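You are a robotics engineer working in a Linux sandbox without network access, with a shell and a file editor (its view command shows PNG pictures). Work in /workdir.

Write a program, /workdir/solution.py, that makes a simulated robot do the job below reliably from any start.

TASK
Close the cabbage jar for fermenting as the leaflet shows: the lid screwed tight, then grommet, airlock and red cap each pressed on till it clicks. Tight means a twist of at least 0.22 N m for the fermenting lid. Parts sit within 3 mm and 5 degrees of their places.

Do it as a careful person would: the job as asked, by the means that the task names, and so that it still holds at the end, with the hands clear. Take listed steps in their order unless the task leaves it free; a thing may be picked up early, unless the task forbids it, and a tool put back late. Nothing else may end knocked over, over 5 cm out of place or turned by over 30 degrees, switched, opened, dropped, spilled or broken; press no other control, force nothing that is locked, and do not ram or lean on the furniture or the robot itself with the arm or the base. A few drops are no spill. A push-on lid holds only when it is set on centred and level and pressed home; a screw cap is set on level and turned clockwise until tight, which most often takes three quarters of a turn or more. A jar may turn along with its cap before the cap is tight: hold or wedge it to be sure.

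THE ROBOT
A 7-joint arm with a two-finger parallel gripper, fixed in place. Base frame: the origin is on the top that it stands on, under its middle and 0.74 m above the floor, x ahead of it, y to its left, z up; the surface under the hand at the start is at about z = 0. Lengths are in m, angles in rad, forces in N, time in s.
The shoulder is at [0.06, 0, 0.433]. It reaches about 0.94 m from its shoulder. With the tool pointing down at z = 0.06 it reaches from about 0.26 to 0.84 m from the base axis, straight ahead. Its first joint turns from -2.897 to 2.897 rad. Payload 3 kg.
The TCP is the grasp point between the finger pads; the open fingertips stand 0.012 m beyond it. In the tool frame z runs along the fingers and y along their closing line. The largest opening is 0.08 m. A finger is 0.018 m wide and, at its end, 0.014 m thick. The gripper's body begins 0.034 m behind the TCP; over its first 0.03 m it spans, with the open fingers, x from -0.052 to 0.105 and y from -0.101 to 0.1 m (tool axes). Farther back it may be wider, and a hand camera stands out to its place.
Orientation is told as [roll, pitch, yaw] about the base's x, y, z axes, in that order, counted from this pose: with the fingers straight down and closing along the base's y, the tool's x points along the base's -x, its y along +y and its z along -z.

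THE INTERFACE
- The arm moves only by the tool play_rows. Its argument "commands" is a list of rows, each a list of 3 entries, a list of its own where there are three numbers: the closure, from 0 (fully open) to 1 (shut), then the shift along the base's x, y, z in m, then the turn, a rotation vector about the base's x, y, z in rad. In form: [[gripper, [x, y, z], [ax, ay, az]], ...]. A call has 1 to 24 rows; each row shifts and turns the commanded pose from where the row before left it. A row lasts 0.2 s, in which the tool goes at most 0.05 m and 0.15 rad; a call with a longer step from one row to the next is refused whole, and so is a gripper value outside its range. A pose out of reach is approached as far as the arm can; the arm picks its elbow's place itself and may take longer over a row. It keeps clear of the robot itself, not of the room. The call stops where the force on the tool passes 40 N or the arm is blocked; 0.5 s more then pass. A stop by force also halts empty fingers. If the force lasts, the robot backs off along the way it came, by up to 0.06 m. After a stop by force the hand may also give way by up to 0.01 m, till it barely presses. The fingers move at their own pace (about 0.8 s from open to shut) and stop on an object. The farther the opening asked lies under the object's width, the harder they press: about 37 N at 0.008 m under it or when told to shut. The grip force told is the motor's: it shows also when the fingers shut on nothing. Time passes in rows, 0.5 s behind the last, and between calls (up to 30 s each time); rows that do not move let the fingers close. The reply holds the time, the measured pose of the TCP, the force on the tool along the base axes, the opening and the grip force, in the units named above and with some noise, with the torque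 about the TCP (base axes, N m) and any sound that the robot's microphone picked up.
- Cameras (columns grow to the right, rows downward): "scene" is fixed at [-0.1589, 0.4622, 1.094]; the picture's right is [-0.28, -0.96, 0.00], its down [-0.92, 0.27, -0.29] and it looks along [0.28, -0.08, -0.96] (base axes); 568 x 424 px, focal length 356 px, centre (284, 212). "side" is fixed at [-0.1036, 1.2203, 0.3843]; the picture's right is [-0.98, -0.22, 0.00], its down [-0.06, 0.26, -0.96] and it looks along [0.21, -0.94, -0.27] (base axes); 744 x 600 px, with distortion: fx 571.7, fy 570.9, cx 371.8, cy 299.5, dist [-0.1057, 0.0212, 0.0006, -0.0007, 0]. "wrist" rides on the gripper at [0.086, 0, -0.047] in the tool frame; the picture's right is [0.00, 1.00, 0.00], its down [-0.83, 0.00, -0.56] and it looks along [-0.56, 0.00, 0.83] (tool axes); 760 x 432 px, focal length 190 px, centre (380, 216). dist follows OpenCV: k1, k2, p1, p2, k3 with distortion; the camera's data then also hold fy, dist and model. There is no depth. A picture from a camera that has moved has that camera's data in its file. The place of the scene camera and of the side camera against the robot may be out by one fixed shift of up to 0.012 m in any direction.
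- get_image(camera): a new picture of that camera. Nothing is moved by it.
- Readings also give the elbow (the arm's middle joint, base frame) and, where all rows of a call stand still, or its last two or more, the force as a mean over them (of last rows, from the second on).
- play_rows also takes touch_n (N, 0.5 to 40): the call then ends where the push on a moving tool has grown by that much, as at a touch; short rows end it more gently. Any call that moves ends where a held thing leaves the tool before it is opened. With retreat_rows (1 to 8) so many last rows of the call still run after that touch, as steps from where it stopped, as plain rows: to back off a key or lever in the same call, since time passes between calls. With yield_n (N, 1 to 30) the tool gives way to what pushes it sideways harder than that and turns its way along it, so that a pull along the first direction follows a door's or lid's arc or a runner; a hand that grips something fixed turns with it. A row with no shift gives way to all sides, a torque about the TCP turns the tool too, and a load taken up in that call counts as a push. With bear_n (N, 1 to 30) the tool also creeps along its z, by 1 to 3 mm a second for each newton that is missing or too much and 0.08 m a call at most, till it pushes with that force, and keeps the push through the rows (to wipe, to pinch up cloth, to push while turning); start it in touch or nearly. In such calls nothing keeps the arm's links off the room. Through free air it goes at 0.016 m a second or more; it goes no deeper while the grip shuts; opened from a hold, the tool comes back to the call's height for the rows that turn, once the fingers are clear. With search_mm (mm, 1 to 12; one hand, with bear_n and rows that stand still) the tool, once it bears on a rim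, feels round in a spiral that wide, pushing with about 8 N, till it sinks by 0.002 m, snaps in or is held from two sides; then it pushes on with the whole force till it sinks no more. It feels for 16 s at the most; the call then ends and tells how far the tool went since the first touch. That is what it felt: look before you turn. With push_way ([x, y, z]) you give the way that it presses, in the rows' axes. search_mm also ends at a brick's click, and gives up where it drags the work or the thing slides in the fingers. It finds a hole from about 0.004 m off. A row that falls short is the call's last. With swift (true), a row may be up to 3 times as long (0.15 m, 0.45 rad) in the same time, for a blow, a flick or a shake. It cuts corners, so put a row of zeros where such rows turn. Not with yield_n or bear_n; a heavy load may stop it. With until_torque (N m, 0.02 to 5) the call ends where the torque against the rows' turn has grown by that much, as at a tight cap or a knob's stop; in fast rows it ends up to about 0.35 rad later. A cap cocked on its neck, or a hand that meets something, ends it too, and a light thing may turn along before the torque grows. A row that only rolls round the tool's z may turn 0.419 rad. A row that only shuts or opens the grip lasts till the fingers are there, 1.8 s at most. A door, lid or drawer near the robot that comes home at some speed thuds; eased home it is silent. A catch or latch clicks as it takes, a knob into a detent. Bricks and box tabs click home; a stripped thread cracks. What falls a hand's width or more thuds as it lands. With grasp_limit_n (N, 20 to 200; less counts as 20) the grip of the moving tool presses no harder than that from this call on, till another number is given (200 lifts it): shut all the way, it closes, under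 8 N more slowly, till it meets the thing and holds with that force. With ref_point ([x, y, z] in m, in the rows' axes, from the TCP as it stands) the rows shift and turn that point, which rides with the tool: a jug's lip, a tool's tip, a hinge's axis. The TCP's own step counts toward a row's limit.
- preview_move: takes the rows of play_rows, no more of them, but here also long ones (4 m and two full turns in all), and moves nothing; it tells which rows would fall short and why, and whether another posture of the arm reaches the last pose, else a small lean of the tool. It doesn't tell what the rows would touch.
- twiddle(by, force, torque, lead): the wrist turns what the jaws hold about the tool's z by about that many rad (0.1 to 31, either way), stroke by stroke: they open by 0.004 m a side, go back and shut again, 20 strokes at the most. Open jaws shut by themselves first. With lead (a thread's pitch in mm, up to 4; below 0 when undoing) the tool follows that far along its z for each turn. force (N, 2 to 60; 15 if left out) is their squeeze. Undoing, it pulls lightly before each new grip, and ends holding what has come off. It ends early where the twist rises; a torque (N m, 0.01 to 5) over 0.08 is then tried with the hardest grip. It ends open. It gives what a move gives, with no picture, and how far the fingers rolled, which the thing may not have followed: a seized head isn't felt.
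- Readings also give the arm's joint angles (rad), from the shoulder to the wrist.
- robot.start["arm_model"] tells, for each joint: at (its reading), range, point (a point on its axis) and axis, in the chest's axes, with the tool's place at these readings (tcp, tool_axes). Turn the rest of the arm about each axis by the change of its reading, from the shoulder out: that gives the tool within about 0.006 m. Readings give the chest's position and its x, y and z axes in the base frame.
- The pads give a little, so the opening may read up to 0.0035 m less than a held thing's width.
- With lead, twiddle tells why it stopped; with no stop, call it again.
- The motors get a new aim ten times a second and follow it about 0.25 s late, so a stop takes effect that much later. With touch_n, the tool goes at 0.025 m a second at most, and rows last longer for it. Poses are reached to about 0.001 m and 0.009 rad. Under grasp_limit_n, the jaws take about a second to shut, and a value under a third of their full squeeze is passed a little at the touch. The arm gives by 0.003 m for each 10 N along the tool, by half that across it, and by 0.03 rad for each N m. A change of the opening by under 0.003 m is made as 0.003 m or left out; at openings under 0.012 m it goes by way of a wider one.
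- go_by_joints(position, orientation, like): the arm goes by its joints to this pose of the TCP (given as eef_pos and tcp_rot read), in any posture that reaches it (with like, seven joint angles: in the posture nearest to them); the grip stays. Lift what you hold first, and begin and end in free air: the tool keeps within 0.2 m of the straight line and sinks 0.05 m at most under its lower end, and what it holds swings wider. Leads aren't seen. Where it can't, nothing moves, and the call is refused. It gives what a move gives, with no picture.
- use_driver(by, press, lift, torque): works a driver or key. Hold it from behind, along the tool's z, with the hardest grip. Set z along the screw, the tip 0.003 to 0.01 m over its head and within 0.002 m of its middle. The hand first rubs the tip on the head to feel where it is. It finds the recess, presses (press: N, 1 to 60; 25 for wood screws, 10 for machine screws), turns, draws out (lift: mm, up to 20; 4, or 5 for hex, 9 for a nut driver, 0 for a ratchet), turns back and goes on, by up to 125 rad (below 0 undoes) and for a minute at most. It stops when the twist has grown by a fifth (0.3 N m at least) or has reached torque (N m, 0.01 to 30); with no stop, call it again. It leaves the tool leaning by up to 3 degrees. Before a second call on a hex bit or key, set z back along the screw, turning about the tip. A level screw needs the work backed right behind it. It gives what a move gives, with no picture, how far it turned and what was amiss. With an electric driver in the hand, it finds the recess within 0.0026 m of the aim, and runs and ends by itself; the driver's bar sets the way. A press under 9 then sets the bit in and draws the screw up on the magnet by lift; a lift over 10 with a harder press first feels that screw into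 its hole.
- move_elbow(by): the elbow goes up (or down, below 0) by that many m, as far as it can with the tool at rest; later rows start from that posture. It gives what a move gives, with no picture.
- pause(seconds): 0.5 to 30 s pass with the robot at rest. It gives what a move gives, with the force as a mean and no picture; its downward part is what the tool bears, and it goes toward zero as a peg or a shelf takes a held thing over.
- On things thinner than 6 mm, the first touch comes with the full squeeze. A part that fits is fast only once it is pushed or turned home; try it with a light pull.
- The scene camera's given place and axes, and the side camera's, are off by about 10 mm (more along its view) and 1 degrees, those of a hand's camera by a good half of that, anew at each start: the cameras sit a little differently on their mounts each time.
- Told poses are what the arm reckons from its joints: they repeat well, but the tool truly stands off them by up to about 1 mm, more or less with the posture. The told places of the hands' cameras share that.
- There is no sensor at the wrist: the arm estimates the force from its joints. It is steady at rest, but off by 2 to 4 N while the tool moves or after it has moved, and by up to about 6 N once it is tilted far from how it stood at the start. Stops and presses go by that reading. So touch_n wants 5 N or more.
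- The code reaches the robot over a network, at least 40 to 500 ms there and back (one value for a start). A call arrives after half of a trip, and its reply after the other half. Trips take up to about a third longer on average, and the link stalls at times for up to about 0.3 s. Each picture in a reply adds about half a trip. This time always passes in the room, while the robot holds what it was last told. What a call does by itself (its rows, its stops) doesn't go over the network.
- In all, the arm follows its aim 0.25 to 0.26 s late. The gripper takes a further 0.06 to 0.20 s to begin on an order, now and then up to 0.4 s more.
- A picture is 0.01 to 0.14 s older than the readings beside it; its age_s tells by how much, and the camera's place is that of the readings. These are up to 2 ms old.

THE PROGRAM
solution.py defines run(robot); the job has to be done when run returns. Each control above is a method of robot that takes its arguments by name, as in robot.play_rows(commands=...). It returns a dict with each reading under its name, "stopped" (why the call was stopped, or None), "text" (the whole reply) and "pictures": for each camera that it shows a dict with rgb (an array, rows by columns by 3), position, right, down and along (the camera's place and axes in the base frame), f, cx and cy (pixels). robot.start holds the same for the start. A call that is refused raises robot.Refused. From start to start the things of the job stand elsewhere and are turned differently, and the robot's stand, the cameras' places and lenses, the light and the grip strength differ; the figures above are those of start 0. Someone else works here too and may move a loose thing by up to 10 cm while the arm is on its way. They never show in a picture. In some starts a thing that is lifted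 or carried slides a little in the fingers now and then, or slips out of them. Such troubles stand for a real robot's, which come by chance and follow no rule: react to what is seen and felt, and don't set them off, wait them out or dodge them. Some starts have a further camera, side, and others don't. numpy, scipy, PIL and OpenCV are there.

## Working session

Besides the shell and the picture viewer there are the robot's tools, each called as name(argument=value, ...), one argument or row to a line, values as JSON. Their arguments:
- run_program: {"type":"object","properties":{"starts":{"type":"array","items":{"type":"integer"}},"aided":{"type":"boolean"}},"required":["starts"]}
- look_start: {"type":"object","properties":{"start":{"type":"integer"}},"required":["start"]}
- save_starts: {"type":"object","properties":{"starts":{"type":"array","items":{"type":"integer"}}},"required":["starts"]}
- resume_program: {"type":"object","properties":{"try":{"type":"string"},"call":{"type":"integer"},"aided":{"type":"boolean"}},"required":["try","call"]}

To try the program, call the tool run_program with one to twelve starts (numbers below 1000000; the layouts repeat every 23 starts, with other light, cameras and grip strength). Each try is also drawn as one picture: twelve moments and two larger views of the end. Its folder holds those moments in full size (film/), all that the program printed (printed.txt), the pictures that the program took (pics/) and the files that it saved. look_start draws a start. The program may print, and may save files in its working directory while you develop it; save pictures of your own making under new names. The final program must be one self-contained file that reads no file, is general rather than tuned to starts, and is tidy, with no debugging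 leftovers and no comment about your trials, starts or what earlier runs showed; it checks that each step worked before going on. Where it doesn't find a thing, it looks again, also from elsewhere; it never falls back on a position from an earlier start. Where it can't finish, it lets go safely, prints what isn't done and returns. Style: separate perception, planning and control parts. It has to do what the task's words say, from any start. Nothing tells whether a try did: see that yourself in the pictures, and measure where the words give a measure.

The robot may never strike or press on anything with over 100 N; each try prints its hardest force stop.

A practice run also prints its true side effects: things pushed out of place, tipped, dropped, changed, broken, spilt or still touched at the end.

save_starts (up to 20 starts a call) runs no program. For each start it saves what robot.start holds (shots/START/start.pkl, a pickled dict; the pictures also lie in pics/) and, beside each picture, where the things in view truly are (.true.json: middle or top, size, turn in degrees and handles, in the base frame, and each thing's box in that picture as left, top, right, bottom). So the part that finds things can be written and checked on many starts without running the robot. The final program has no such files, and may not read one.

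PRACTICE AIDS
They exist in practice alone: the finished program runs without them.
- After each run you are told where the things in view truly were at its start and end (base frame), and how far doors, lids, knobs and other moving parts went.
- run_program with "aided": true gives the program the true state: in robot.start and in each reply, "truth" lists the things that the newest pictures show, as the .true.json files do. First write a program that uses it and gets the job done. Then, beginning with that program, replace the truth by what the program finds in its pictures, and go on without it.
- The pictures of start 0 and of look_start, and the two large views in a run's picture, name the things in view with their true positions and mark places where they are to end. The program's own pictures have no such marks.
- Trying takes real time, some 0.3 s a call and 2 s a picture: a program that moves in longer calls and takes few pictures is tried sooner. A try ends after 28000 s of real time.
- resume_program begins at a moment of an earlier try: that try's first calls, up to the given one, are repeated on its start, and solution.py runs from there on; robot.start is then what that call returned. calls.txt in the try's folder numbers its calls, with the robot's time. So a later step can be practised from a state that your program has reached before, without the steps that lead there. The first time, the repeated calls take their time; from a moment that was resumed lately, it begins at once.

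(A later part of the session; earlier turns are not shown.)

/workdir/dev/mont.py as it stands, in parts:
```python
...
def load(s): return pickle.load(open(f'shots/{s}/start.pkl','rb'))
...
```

View /workdir/dev/m0.png

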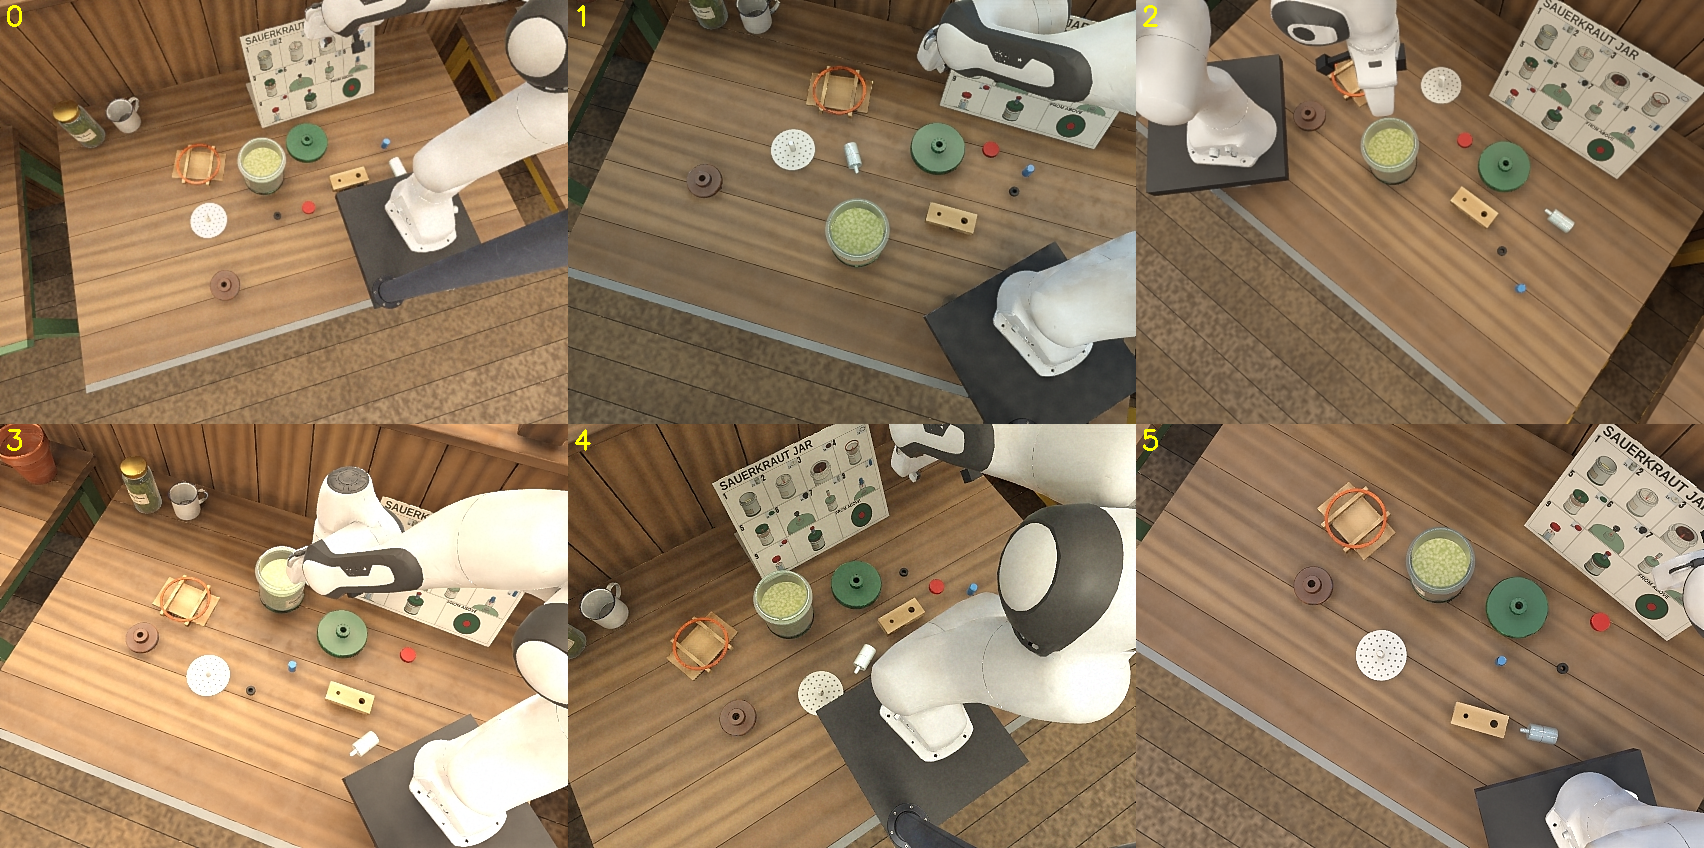

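View /workdir/dev/leaf.png

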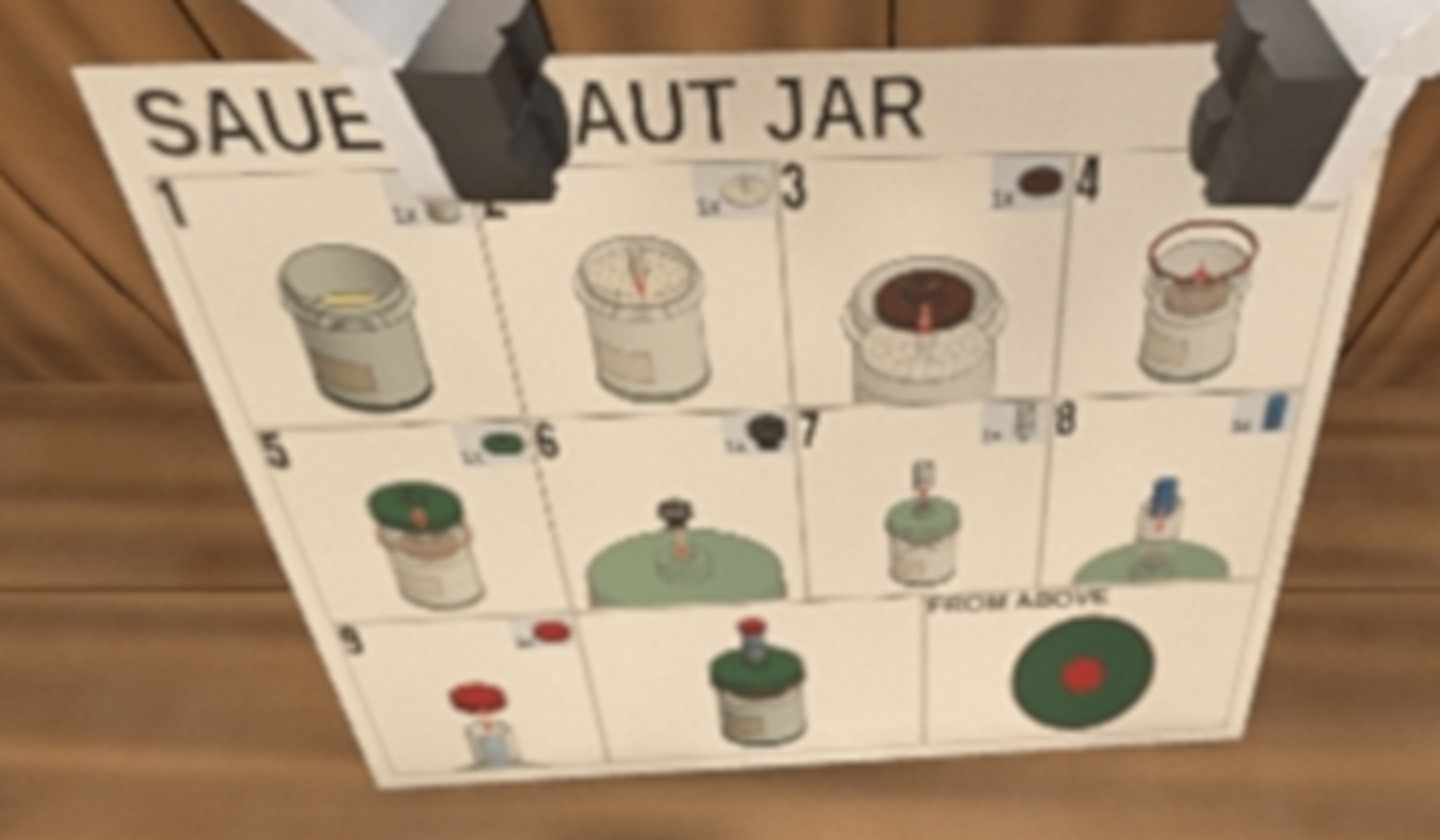

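View /workdir/dev/m1.png

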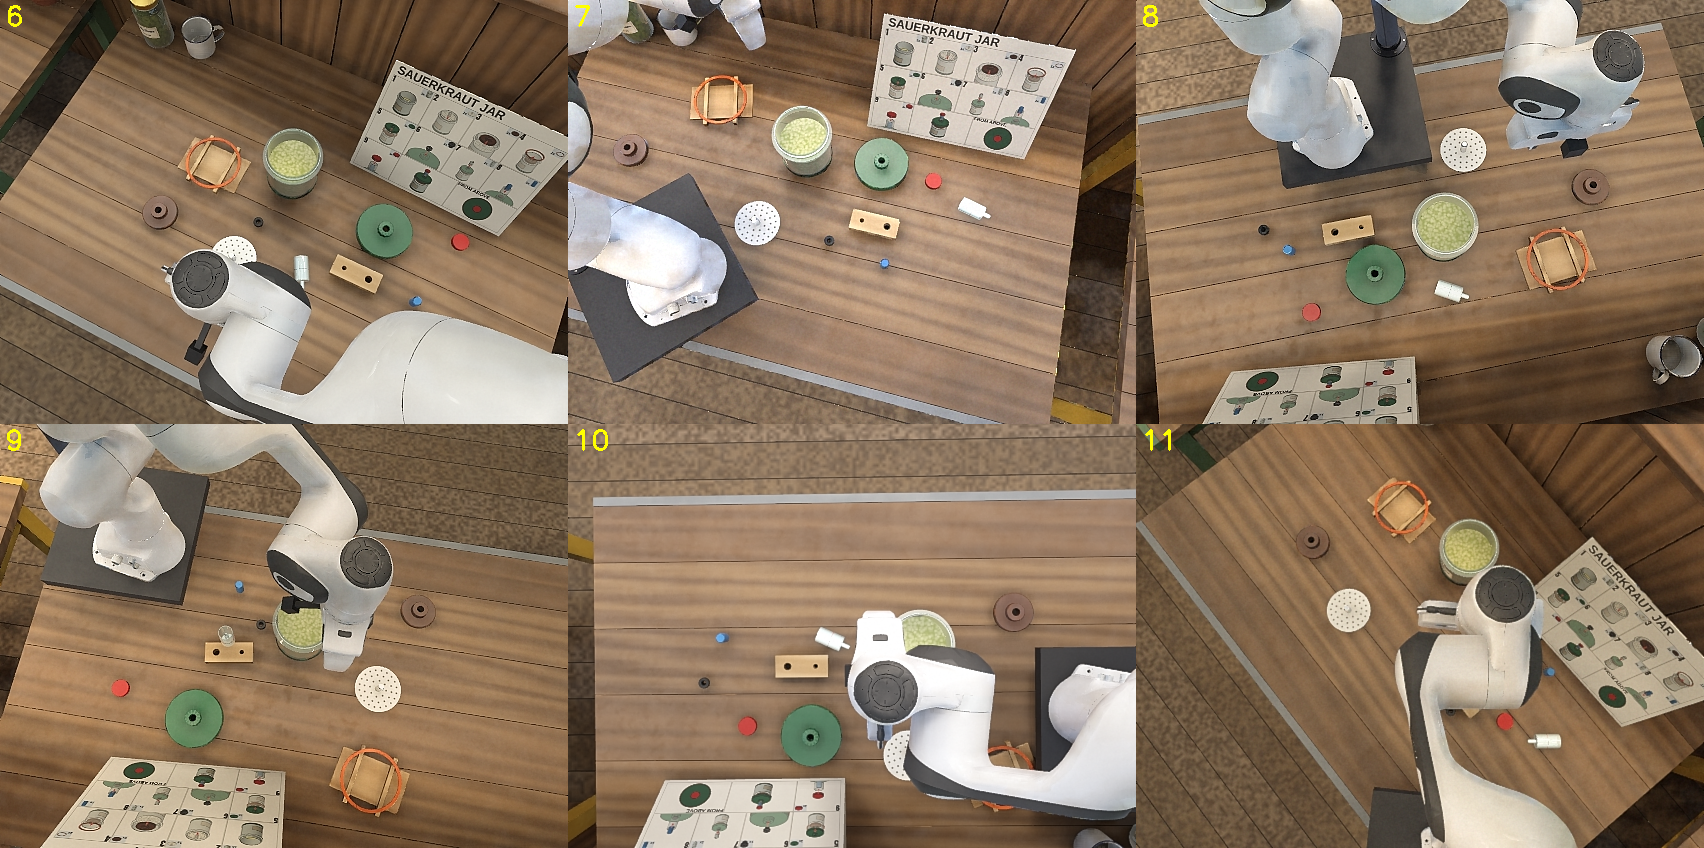

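View /workdir/dev/m2.png

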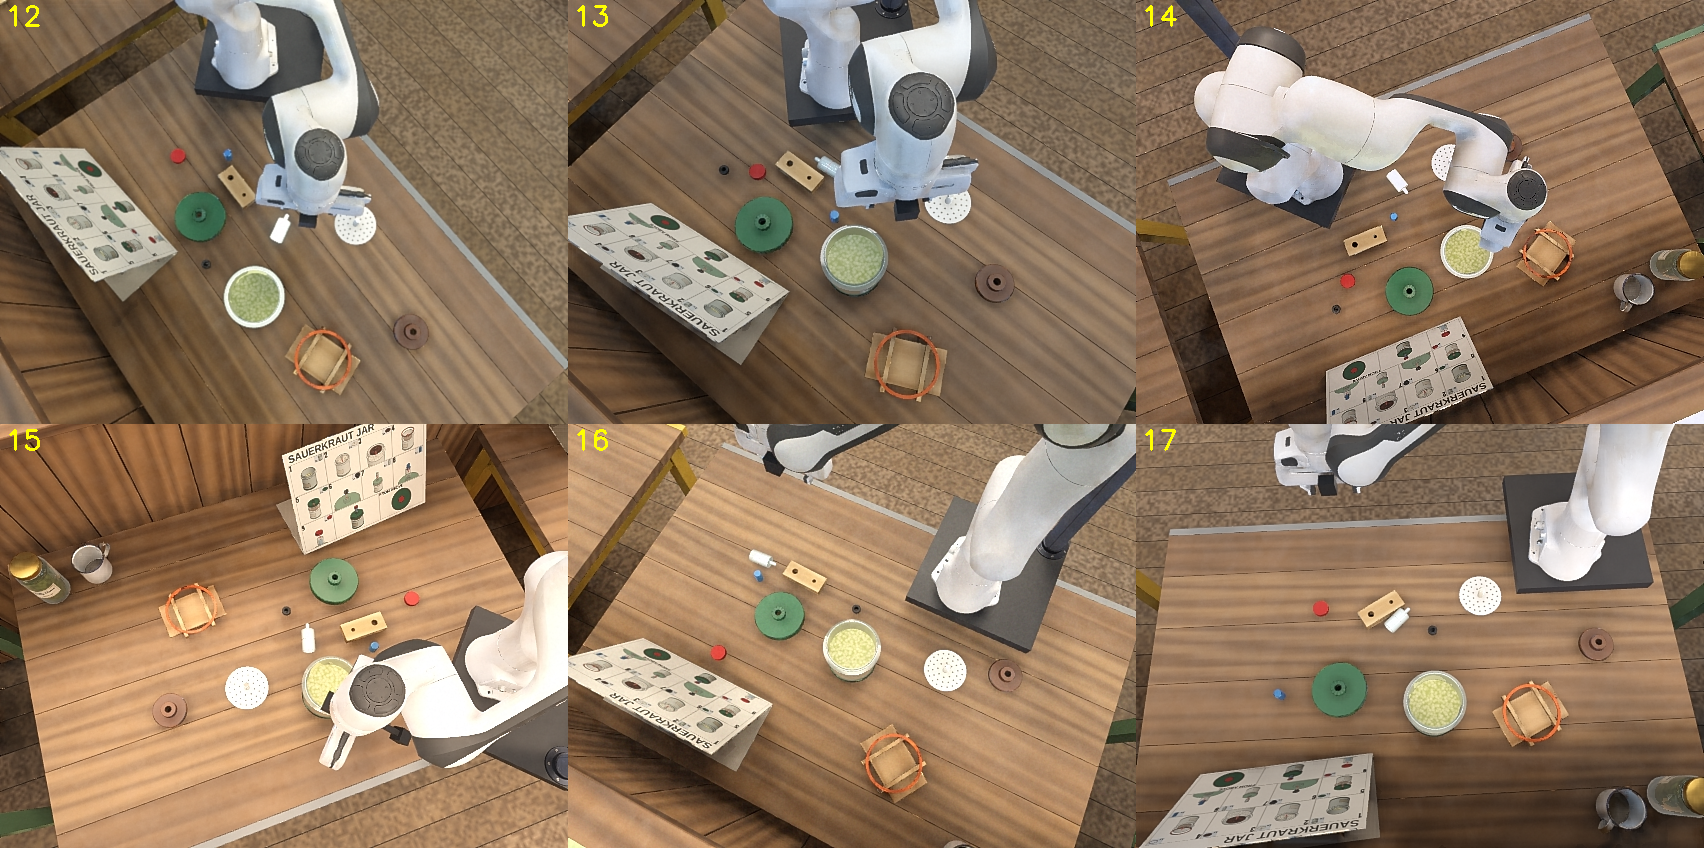

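View /workdir/dev/m3.png

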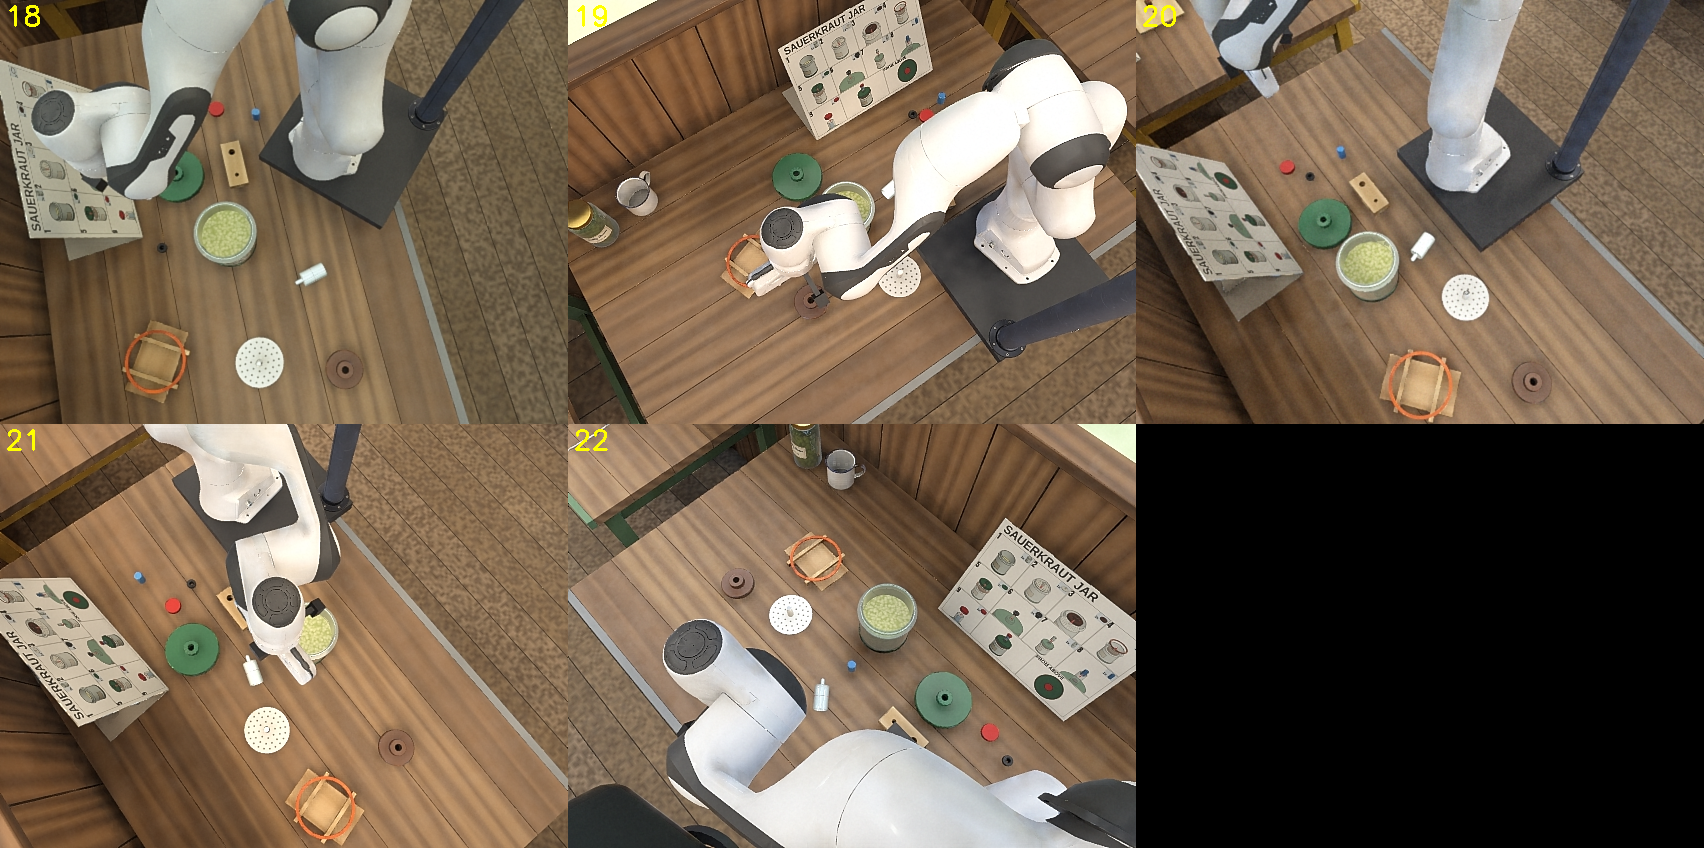

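```bash
cd /workdir; cat > dev/base.py <<'E'
import numpy as np, cv2, pickle, time
from scipy.spatial.transform import Rotation as Rot
R0=np.diag([-1.,1,-1])
def rpy2R(r): return Rot.from_euler('xyz',r).as_matrix()@R0
def R2rpy(R): return Rot.from_matrix(R@R0).as_euler('xyz')
def rv(v): return Rot.from_rotvec(v).as_matrix()
def Rz(a): return rv([0,0,a])
class A:
    def __init__(s,robot):
        s.r=robot; s.last=robot.start; s.g=0.; s.n=0; s.T={}; s.upd(robot.start)
    def upd(s,o):
        if 'eef_pos' in o: s.last=o
        for t in o.get('truth',[]) or []: s.T[t['name']]=t
        return o
    @property
    def p(s): return np.array(s.last['eef_pos'])
    @property
    def R(s): return rpy2R(s.last['tcp_rot'])
    def go(s,p=None,R=None,step=0.04,astep=0.14,hold=1,**k):
        p=s.p if p is None else np.array(p,float); R=s.R if R is None else R
        d=p-s.p; w=Rot.from_matrix(R@s.R.T).as_rotvec()
        n=int(max(1,np.ceil(np.linalg.norm(d)/step),np.ceil(np.linalg.norm(w)/astep)))
        rows=[[s.g,(d/n).tolist(),(w/n).tolist()]]*n+[[s.g,[0,0,0],[0,0,0]]]*hold
        for i in range(0,len(rows),24):
            o=s.upd(s.r.play_rows(commands=rows[i:i+24],**k))
            if o['stopped']: print('STOP',o['stopped']); break
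        return o
    def grip(s,g,n=1,**k):
        s.g=g; return s.upd(s.r.play_rows(commands=[[g,[0,0,0],[0,0,0]]]*n,**k))
    def pic(s,name,cam='wrist'):
        o=s.upd(s.r.get_image(camera=cam))
        pickle.dump(dict(pic=o['pictures'][cam],last={k:v for k,v in s.last.items() if k!='pictures'},truth=dict(s.T)),open(f'{name}.pkl','wb'))
        return o
    def st(s,tag=''):
        o=s.last; print(tag,'t',o['clock'],'p',o['eef_pos'],'r',o['tcp_rot'],'F',o['contact_force'],'M',o['wrist_torque'],'w',o['gripper_width'],'ff',o['finger_force'],'stop',o['stopped'])
    def extra(s):
        print('   ',[l for l in s.last['text'].split('\n') if l.split(':')[0] not in ('clock','eef_pos','tcp_rot','contact_force','wrist_torque','gripper_width','finger_force','elbow','chest position','chest axes')])
E
cat dev/base.py > solution.py; cat >> solution.py <<'E'
def run(robot):
    a=A(robot)
    print([m for m in dir(robot) if not m.startswith('_')])
    t=time.time()
    o=a.go(a.p+[0,0,0.02]); print(time.time()-t, o.keys(), o['text'], list(o['pictures']))
    t=time.time()
    o=a.pic('p0'); print(time.time()-t,o.keys(), o['text'])
    o=robot.preview_move(commands=[[0,[0.5,0,-0.3],[0,0,0]]]); print(o)
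    for name in ['cabbage jar','cabbage follower','airlock body','fermenting lid','airlock block','lid grommet','airlock bell','airlock cap']:
        c=np.array(a.T[name]['centre']); top=a.T[name]['foot_top_z'][1]
        yaw=np.arctan2(c[1],c[0]); R=Rz(yaw)@R0
        a.go([a.p[0],a.p[1],0.3])
        a.go([c[0],c[1],0.3],R)
        a.go([c[0],c[1],top+0.025],R); a.st(name); a.extra()
        a.pic(name.replace(' ','_')+'_a')
        u=np.array([np.cos(yaw),np.sin(yaw),0])
        if name in('cabbage jar','fermenting lid','airlock body'):
            a.go(np.array([c[0],c[1],top+0.025])-u*0.05,R)
            a.pic(name.replace(' ','_')+'_b')
E
```

```text
(no output)
```

run_program(
  starts=[12],
  aided=true,
)

```text
start 12: the program ran to its end; ended at 55 s after 41 calls; force stops 0; side effects: none; picture: runs/004_start12/film.png
truly, at the start (base frame, m): cabbage jar middle [0.689, 0.12, 0.075], turned -54.0 degrees; cabbage follower middle [0.451, 0.361, 0.023], turned -131.0 degrees; stoneware weight middle [0.721, 0.53, 0.014], turned -68.0 degrees; jar gasket middle [0.818, 0.308, 0.018], turned -116.0 degrees; airlock bell middle [0.298, -0.02, 0.018], turned 155.0 degrees; fermenting lid middle [0.486, -0.069, 0.019], turned 130.0 degrees; lid grommet middle [0.615, -0.03, 0.009], turned 76.0 degrees; airlock body middle [0.489, 0.16, 0.018], turned -17.0 degrees; airlock cap middle [0.316, -0.166, 0.006], turned -107.0 degrees; airlock block middle [0.389, 0.021, 0.012], turned -135.0 degrees
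truly, at the end (base frame, m): cabbage jar middle [0.689, 0.12, 0.075], turned -54.0 degrees; cabbage follower middle [0.451, 0.361, 0.023], turned -131.0 degrees; stoneware weight middle [0.721, 0.53, 0.014], turned -68.0 degrees; jar gasket middle [0.818, 0.308, 0.018], turned -116.0 degrees; airlock bell middle [0.298, -0.02, 0.018], turned 155.0 degrees; fermenting lid middle [0.486, -0.069, 0.019], turned 130.0 degrees; lid grommet middle [0.615, -0.03, 0.009], turned 76.0 degrees; airlock body middle [0.489, 0.16, 0.018], turned -17.0 degrees; airlock cap middle [0.316, -0.166, 0.006], turned -107.0 degrees; airlock block middle [0.389, 0.021, 0.012], turned -135.0 degrees; sauerkraut leaflet middle [0.534, -0.339, 0.133], turned -129.0 degrees
': -107.0, 'tilt': 0, 'foot_top_z': [0.0, 0.012]}, {'name': 'airlock block', 'centre': [0.389, 0.021, 0.012], 'size': [0.12, 0.05, 0.024], 'yaw': -135.0, 'tilt': 0, 'foot_top_z': [0.0, 0.024]}], 'pictures': {}}
cabbage jar t 5.9 p [0.689, 0.1203, 0.1758] r [-0.005, 0.0, 0.173] F [1.0, 0.9, 0.6] M [-0.08, 0.03, 0.06] w 0.08 ff 0.1 stop None
    ['joint angles: [0.223, 0.635, -0.035, 1.855, 0.026, 0.651, 0.002]', "joints allow a turn about the tool's z of: [2.618, -4.189]"]
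cabbage follower t 13.4 p [0.4506, 0.3604, 0.0704] r [0.0, 0.002, 0.673] F [0.8, 0.0, 0.7] M [-0.1, 0.16, 0.07] w 0.08 ff 0.0 stop None
    ['joint angles: [0.63, 0.686, 0.087, 2.19, -0.206, 0.276, 0.222]', "joints allow a turn about the tool's z of: [2.793, -4.538]"]
airlock body t 19.6 p [0.4885, 0.1602, 0.0608] r [0.003, -0.005, 0.318] F [1.0, -0.5, 0.3] M [0.03, 0.14, 0.07] w 0.08 ff 0.0 stop None
    ['joint angles: [0.33, 0.62, 0.014, 2.429, -0.058, 0.089, 0.082]', "joints allow a turn about the tool's z of: [2.967, -4.538]"]
fermenting lid t 27.3 p [0.486, -0.0687, 0.0635] r [-0.004, -0.004, -0.143] F [0.8, -0.2, 0.4] M [-0.09, 0.19, 0.13] w 0.08 ff 0.0 stop None
    ['joint angles: [-0.075, 0.59, -0.03, 2.505, 0.258, 0.045, -0.213]', "joints allow a turn about the tool's z of: [2.967, -4.538]"]
airlock block t 34.5 p [0.3879, 0.0207, 0.0492] r [-0.002, -0.002, 0.051] F [1.4, 0.5, 0.8] M [-0.01, 0.07, 0.16] w 0.08 ff 0.0 stop None
    ['joint angles: [0.03, 0.595, 0.073, 2.768, 0.19, -0.227, -0.145]', "joints allow a turn about the tool's z of: [3.491, -5.061]"]
lid grommet t 41.1 p [0.6147, -0.0296, 0.0437] r [0.0, 0.002, -0.053] F [1.5, -0.3, 0.6] M [0.06, 0.17, 0.2] w 0.08 ff 0.1 stop None
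    ['joint angles: [0.11, 0.798, -0.126, 2.063, 0.311, 0.298, -0.223]', "joints allow a turn about the tool's z of: [2.793, -4.363]"]
airlock bell t 47.7 p [0.3167, -0.0201, 0.2981] r [-0.002, 0.0, -0.063] F [0.6, 0.5, 0.8] M [-0.06, 0.2, 0.09] w 0.08 ff 0.0 stop None
    ['joint angles: [0.766, -1.251, -1.093, 3.032, -1.066, 1.302, 0.728]', "out of reach, approached as far as the arm can: row 1 (row 1: the arm would meet the robot's body; short by 0.039 m and 0.0 rad)", "joints allow a turn about the tool's z of: [1.222, 0.0]"]
airlock cap t 54.4 p [0.3166, -0.1658, 0.0372] r [0.0, 0.0, -0.489] F [0.2, -0.9, 0.7] M [0.08, 0.14, 0.26] w 0.08 ff 0.1 stop None
    ['joint angles: [-0.679, 0.658, 0.166, 2.793, 0.326, -0.319, -0.37]', "joints allow a turn about the tool's z of: [3.316, -4.712]"]
```

```bash
cd /workdir; ls runs/004_start12 runs/004_start12/pics runs/004_start12/film; head -c 6000 runs/004_start12/printed.txt | cut -c1-1200; head -20 runs/004_start12/calls.txt | cut -c1-200
```

```text
runs/004_start12:
airlock_bell_a.pkl
airlock_block_a.pkl
airlock_body_a.pkl
airlock_body_b.pkl
airlock_cap_a.pkl
cabbage_follower_a.pkl
cabbage_jar_a.pkl
cabbage_jar_b.pkl
calls.txt
fermenting_lid_a.pkl
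fermenting_lid_b.pkl
film
film.png
lid_grommet_a.pkl
p0.pkl
pics
printed.txt
solution.py

runs/004_start12/film:
00_0s.png
01_6s.png
02_11s.png
03_18s.png
04_23s.png
05_29s.png
06_29s.png
07_34s.png
08_41s.png
09_47s.png
10_54s.png
11_55s.png

runs/004_start12/pics:
000_scene.json
000_scene.png
000_side.json
000_side.png
000_wrist.json
000_wrist.png
002_wrist.json
002_wrist.png
008_wrist.json
008_wrist.png
010_wrist.json
010_wrist.png
015_wrist.json
015_wrist.png
020_wrist.json
020_wrist.png
022_wrist.json
022_wrist.png
027_wrist.json
027_wrist.png
030_wrist.json
030_wrist.png
035_wrist.json
035_wrist.png
040_wrist.json
040_wrist.png
045_wrist.json
045_wrist.png
050_wrist.json
050_wrist.png
['Refused', 'start']
0.3085019588470459 dict_keys(['stopped', 'text', 'clock', 'eef_pos', 'tcp_rot', 'contact_force', 'wrist_torque', 'gripper_width', 'finger_force', 'joint angles', 'elbow', "joints allow a turn about the tool's z of", 'chest position', 'chest axes', 'truth', 'pictures']) clock: 1.0
eef_pos: [0.5151, 0.2185, 0.3791]
tcp_rot: [0.0, 0.0, 0.0]
contact_force: [0.2, -0.1, 0.2]
wrist_torque: [0.04, -0.01, 0.07]
gripper_width: 0.08
finger_force: 0.1
joint angles: [0.422, -0.066, 0.024, 2.29, 0.002, 0.918, 0.447]
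elbow: [0.1151, 0.0271, 0.754]
joints allow a turn about the tool's z of: [1.571, -4.014]
chest position: [0.0001, -0.0, 0.4332]
chest axes: [[1.0, 0.0, 0.0], [0.0, 1.0, 0.0], [0.0, 0.0, 1.0]] []
0.5599250793457031 dict_keys(['stopped', 'text', 'taken', 'truth', 'pictures']) taken
{'stopped': None, 'text': 'would fall short: row 1 (row 1: the arm is stretched; short by 0.208 m and 0.0 rad; no clear posture reaches the last pose from here)', 'would fall short': 'row 1 (row 1: the arm is stretched; short by 0.208 m and 0.0 rad; no clear posture reaches the last pose from here)', 'truth': [{'name': 'cabbage jar', 'centre': [0.689, 0.12, 0.075], 'size': [0.144, 0.144, 0.15], 'yaw': -54.0, 'tilt': 0, 'foot_top_z': [0.0, 0.15]}, {'name': 'cabbage follower', 'centre': [0.451, 0.361, 0.023], 'size': [0.115, 0.115, 0.046], 'yaw': -131.0, 'tilt': 0, 'foot_top_z': [0.0, 0.046]}, {'name': 'stoneware weight', 'centre': [0.721, 0.53, 0.014], 'size': [0.09, 0.09, 0.028], 'yaw': -68.0, 'tilt': 0, 'foot_top_z': [0.0, 0.028]}, {'name': 'jar gasket', 'centre': [0.818, 0.308, 0.018], 'size': [0.145, 0.145, 0.004], 'yaw': -116.0, 'tilt': 0, 'foot_top_z': [0.016, 0.02]}, {'name': 'airlock bell', 'centre': [0.298, -0.02, 0.018], 'size': [0.021, 0.021, 0.036], 'yaw': 155.0, 'tilt': 0, 'foot_top_z': [0.0, 0.036]}, {'name': 'fermenting lid', 'centre': [0.486, -0.069, 0.019], 'size': [0.14, 0.14, 0.038], 'yaw': 130.0, 'tilt': 0, 'foot_top_z': [0.0, 0.038]}, {'name': 'lid grommet', 'ce
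cabbage jar t 5.9 p [0.689, 0.1203, 0.1758] r [-0.005, 0.0, 0.173] F [1.0, 0.9, 0.6] M [-0.08, 0.03, 0.06] w 0.08 ff 0.1 stop None
    ['joint angles: [0.223, 0.635, -0.035, 1.855, 0.026, 0.651, 0.002]', "joints allow a turn about the tool's z of: [2.618, -4.189]"]
cabbage follower t 13.4 p [0.4506, 0.3604, 0.0704] r [0.0, 0.002, 0.673] F [0.8, 0.0, 0.7] M [-0.1, 0.16, 0.07] w 0.08 ff 0.0 stop None
    ['joint angles: [0.63, 0.686, 0.087, 2.19, -0.206, 0.276, 0.222]', "joints allow a turn about the tool's z of: [2.793, -4.538]"]
airlock body t 19.6 p [0.4885, 0.1602, 0.0608] r [0.003, -0.005, 0.318] F [1.0, -0.5, 0.3] M [0.03, 0.14, 0.07] w 0.08 ff 0.0 stop None
    ['joint angles: [0.33, 0.62, 0.014, 2.429, -0.058, 0.089, 0.082]', "joints allow a turn about the tool's z of: [2.967, -4.538]"]
fermenting lid t 27.3 p [0.486, -0.0687, 0.0635] r [-0.004, -0.004, -0.143] F [0.8, -0.2, 0.4] M [-0.09, 0.19, 0.13] w 0.08 ff 0.0 stop None
    ['joint angles: [-0.075, 0.59, -0.03, 2.505, 0.258, 0.045, -0.213]', "joints allow a turn about the tool's z of: [2.967, -4.538]"]
airlock block t 34.5 p [0.3879, 0.0207, 0.0492] r [-0.002, -0.002, 0.051] F [1.4, 0.5, 0.8] M [-0.01, 0.07, 0.16] w 0.08 ff 0.0 stop None
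    ['joint angles: [0.03, 0.595, 0.073, 2.768, 0.19, -0.227, -0.145]', "joints allow a turn about the tool's z of: [3.491, -5.061]"]
lid grommet t 41.1 p [0.6147, -0.0296, 0.0437] r [0.0, 0.002, -0.053] F [1.5, -0.3, 0.6] M [0.06, 0.17, 0.2] w 0.08 ff 0.1 stop None
    ['joint angles: [0.11, 0.798, -0.126, 2.063, 0.311, 0.298, -0.223]', "joints allow a turn about the tool's z of: [2.793, -4.363]"]
airlock bell t 47.7 p [0.3167, -0.0201, 0.2981] r [-0.002, 0.0, -0.063] F [0.6, 0.5, 0.8] M [-0.06, 0.2, 0.09] w 0.08 ff 0.0 stop None
    ['joint angles: [0.766, -1.251, -1.093, 3.032, -1.066, 1.302, 0.728]', "out of reach, approached as far as the arm can: row 1 (row 1: the arm would meet the robot's body; short by 0.039 m and 0.0 rad)", "joints allow a turn about the tool's z of: [1.222, 0.0]"]
airlock cap t 54.4 p [0.3166, -0.1658, 0.0372] r [0.0, 0.0, -0.489] F [0.2, -0.9, 0.7] M [0.08, 0.14, 0.26] w 0.08 ff 0.1 stop None
    ['joint angles: [-0.679, 0.658, 0.166, 2.793, 0.326, -0.319, -0.37]', "joints allow a turn about the tool's z of: [3.316, -4.712]"]
1 1.0 s play_rows
2 1.1 s get_image
3 1.2 s preview_move
4 2.5 s play_rows
5 4.3 s play_rows
6 5.9 s play_rows
7 6.0 s get_image
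8 7.2 s play_rows
9 7.4 s get_image
10 9.0 s play_rows
11 11.4 s play_rows
12 13.4 s play_rows
13 13.5 s get_image
14 15.6 s play_rows
15 17.6 s play_rows
16 19.6 s play_rows
17 19.7 s get_image
18 21.0 s play_rows
19 21.1 s get_image
20 23.2 s play_rows
```

```bash
cd /workdir; cat > dev/show.py <<'E'
import sys,pickle,numpy as np,cv2
def show(files,out='dev/v.png',crop=None,scale=1,cols=2):
    ims=[]
    for f in files:
        im=pickle.load(open(f,'rb'))['pic']['rgb'][:,:,::-1] if f.endswith('pkl') else cv2.imread(f)
        if crop: im=im[crop[1]:crop[3],crop[0]:crop[2]]
        im=cv2.resize(im,None,fx=scale,fy=scale,interpolation=cv2.INTER_CUBIC if scale>=1 else cv2.INTER_AREA)
        cv2.putText(im,f.split('/')[-1][:-4],(3,14),0,0.5,(0,255,255),1)
        ims.append(im)
    H=max(i.shape[0] for i in ims); W=max(i.shape[1] for i in ims)
    ims=[cv2.copyMakeBorder(i,0,H-i.shape[0],0,W-i.shape[1],cv2.BORDER_CONSTANT) for i in ims]
    while len(ims)%cols: ims.append(np.zeros_like(ims[0]))
    cv2.imwrite(out,np.vstack([np.hstack(ims[i:i+cols]) for i in range(0,len(ims),cols)]))
if __name__=='__main__':
    import argparse
    p=argparse.ArgumentParser(); p.add_argument('f',nargs='+'); p.add_argument('-c',default=None); p.add_argument('-s',type=float,default=1); p.add_argument('-n',type=int,default=2); p.add_argument('-o',default='dev/v.png')
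    a=p.parse_args(); show(a.f,a.o,[int(x) for x in a.c.split(',')] if a.c else None,a.s,a.n)
E
R=runs/004_start12; python3 dev/show.py $R/cabbage_jar_a.pkl $R/cabbage_jar_b.pkl $R/fermenting_lid_a.pkl $R/airlock_body_a.pkl;  python3 dev/show.py $R/cabbage_follower_a.pkl $R/fermenting_lid_a.pkl $R/airlock_body_a.pkl $R/airlock_block_a.pkl $R/lid_grommet_a.pkl $R/airlock_cap_a.pkl -c 290,130,470,290 -s 3 -n 3 -o dev/v2.png
```

```text
(no output)
```

View /workdir/dev/v.png

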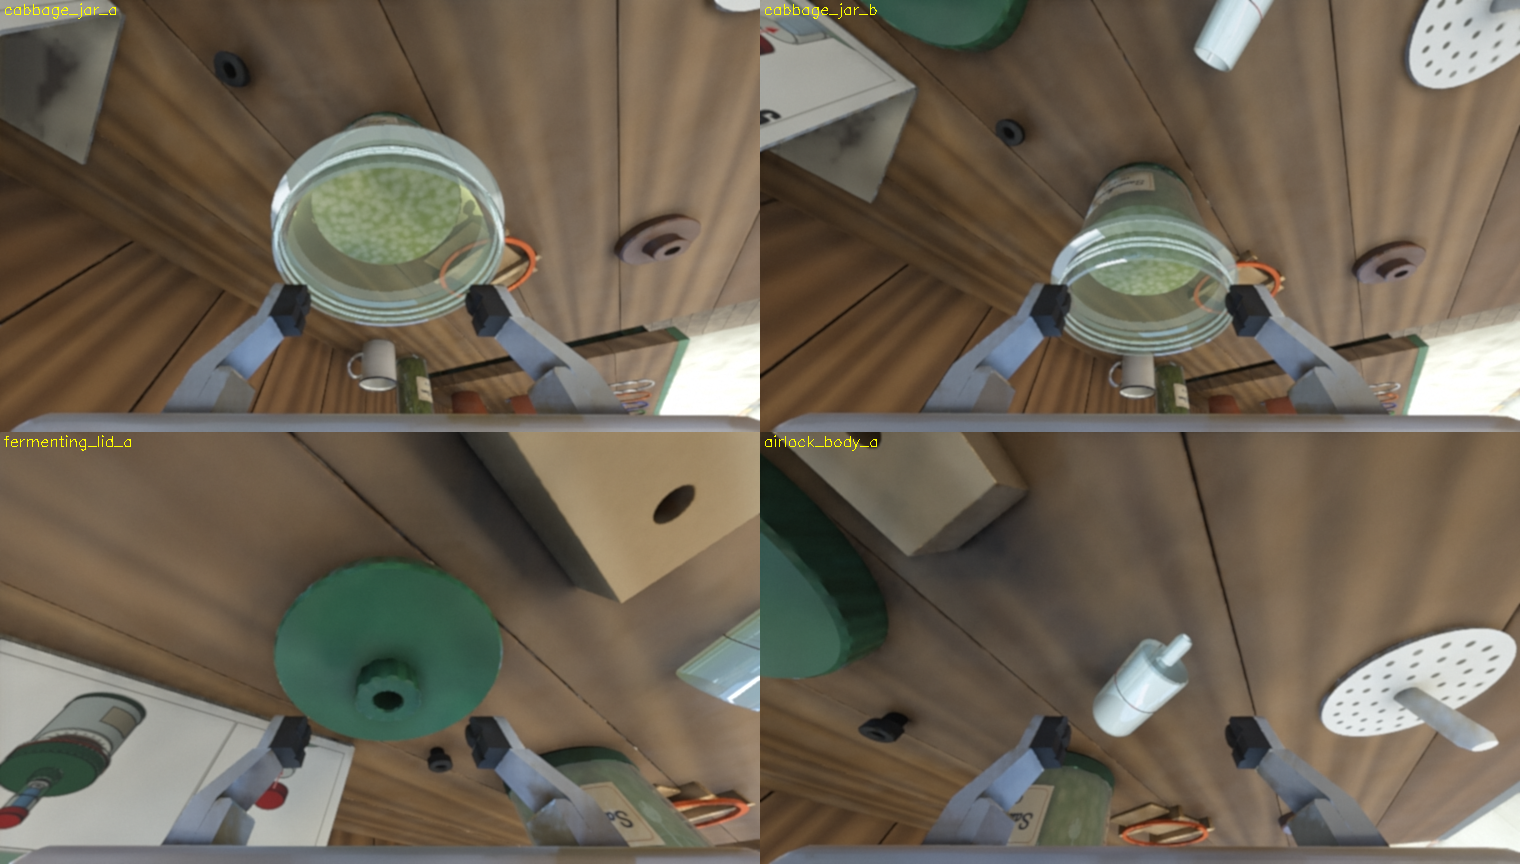

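View /workdir/dev/v2.png

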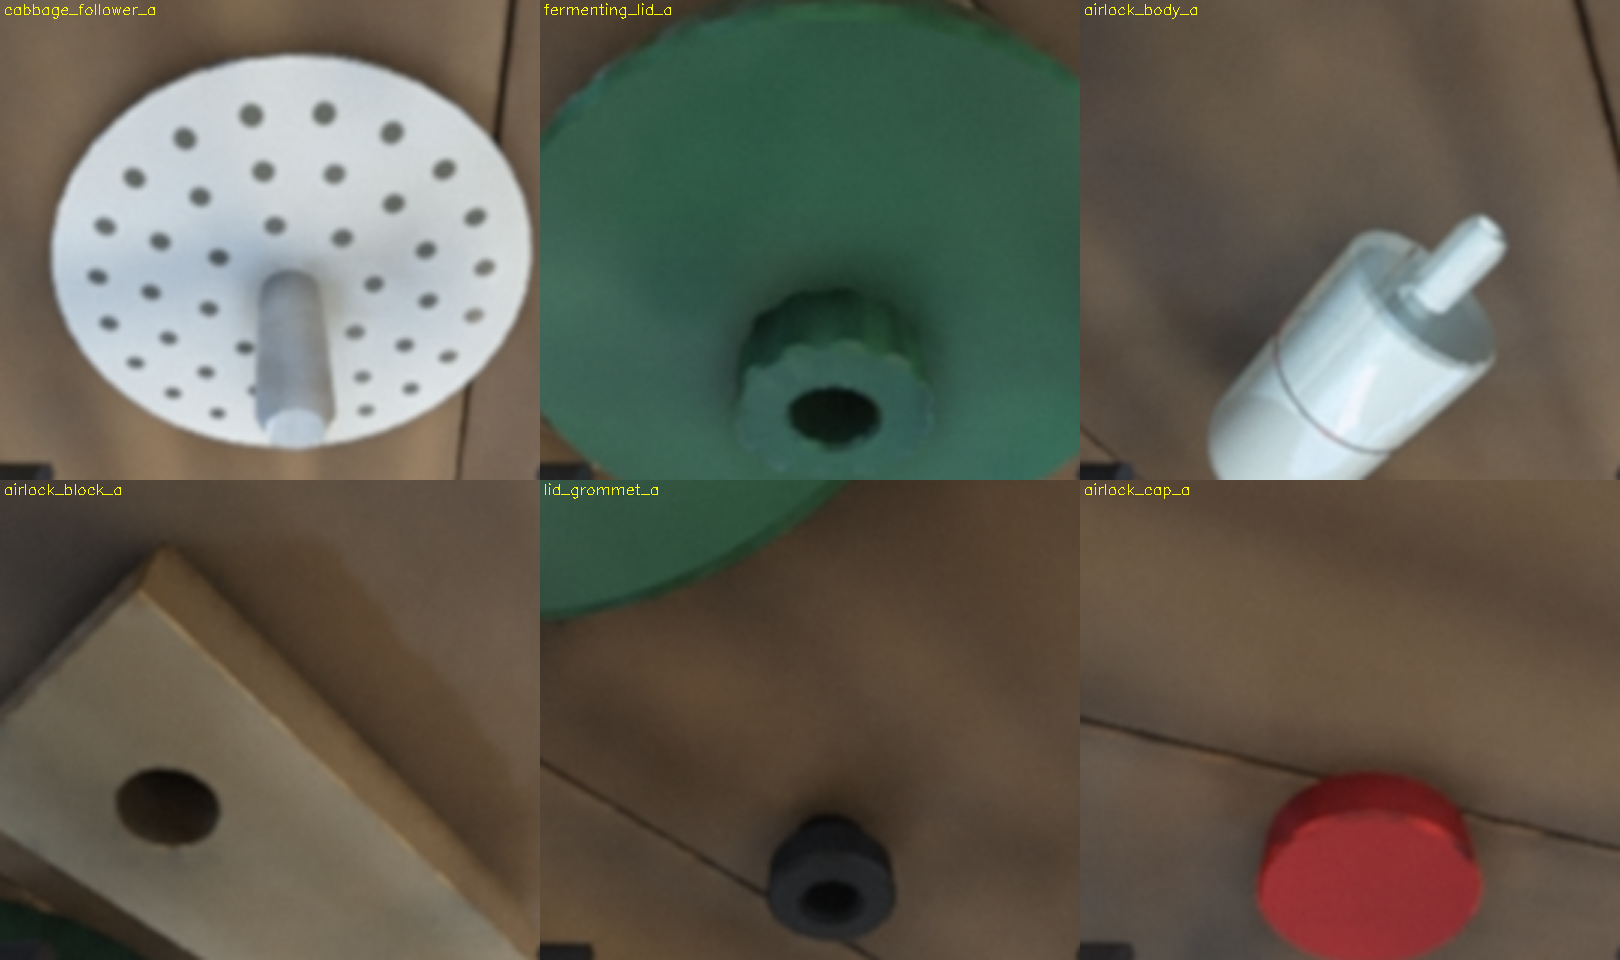

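```bash
cd /workdir; cat dev/base.py > solution.py; cat >> solution.py <<'E'
def run(robot):
    a=A(robot)
    a.go(a.p+[0.0,0,0.05]); a.pic('sc','scene')
    def over(c,R,z=0.28):
        a.go([a.p[0],a.p[1],z]); a.go([c[0],c[1],z],R)
    c=np.array(a.T['cabbage follower']['centre']); yaw=np.arctan2(c[1],c[0]-.06)
    over(c,Rz(yaw)@R0)
    for i,(dy,z,off) in enumerate([(0,0.12,0),(0,0.065,0),(1.2,0.065,0),(2.4,0.065,0),(3.1,0.1,0.03),(-1.2,0.065,0),(-1.2,0.12,-0.04)]):
        R=Rz(yaw+dy)@R0
        if abs(dy+1.2)<1e-6 and i==5: a.go(None,Rz(yaw+1)@R0)
        a.go(np.array([c[0],c[1],z])+R[:,0]*off,R,hold=2); a.pic(f'cal{i}')
    for name,dy in [('cabbage follower',0),('stoneware weight',0),('jar gasket',0),('cabbage jar',0),('airlock body',-0.3),('fermenting lid',0.6),('lid grommet',0.4),('airlock cap',0),('airlock bell',1.5)]:
        c=np.array(a.T[name]['centre']); top=a.T[name]['foot_top_z'][1]
        yaw=np.arctan2(c[1],c[0]-.06)+dy; u=np.array([np.cos(yaw),np.sin(yaw),0]); v=np.cross([0,0,1],u)
        n=name.split()[-1]
        for k,(tilt,back,z) in enumerate([(0.2,0.04,top+0.05),(0.7,0.0 if n not in('jar','gasket','lid') else 0.05,max(0.07,top+0.03))]):
            R=rv(-v*tilt)@Rz(yaw)@R0
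            p=np.array([c[0],c[1],z])-u*back
            if k==0: over(p,R)
            a.go(p,R,hold=2,touch_n=None) if False else a.go(p,R,hold=2)
            a.st(n); a.pic(f'{n}{k}')
        if n in ('body','jar','lid','bell','grommet'):
            R=rv(v*0.45)@Rz(yaw)@R0
            a.go(np.array([c[0],c[1],top+0.04])+u*0.01,R,hold=2); a.pic(f'{n}2')
E
```

```text
(no output)
```

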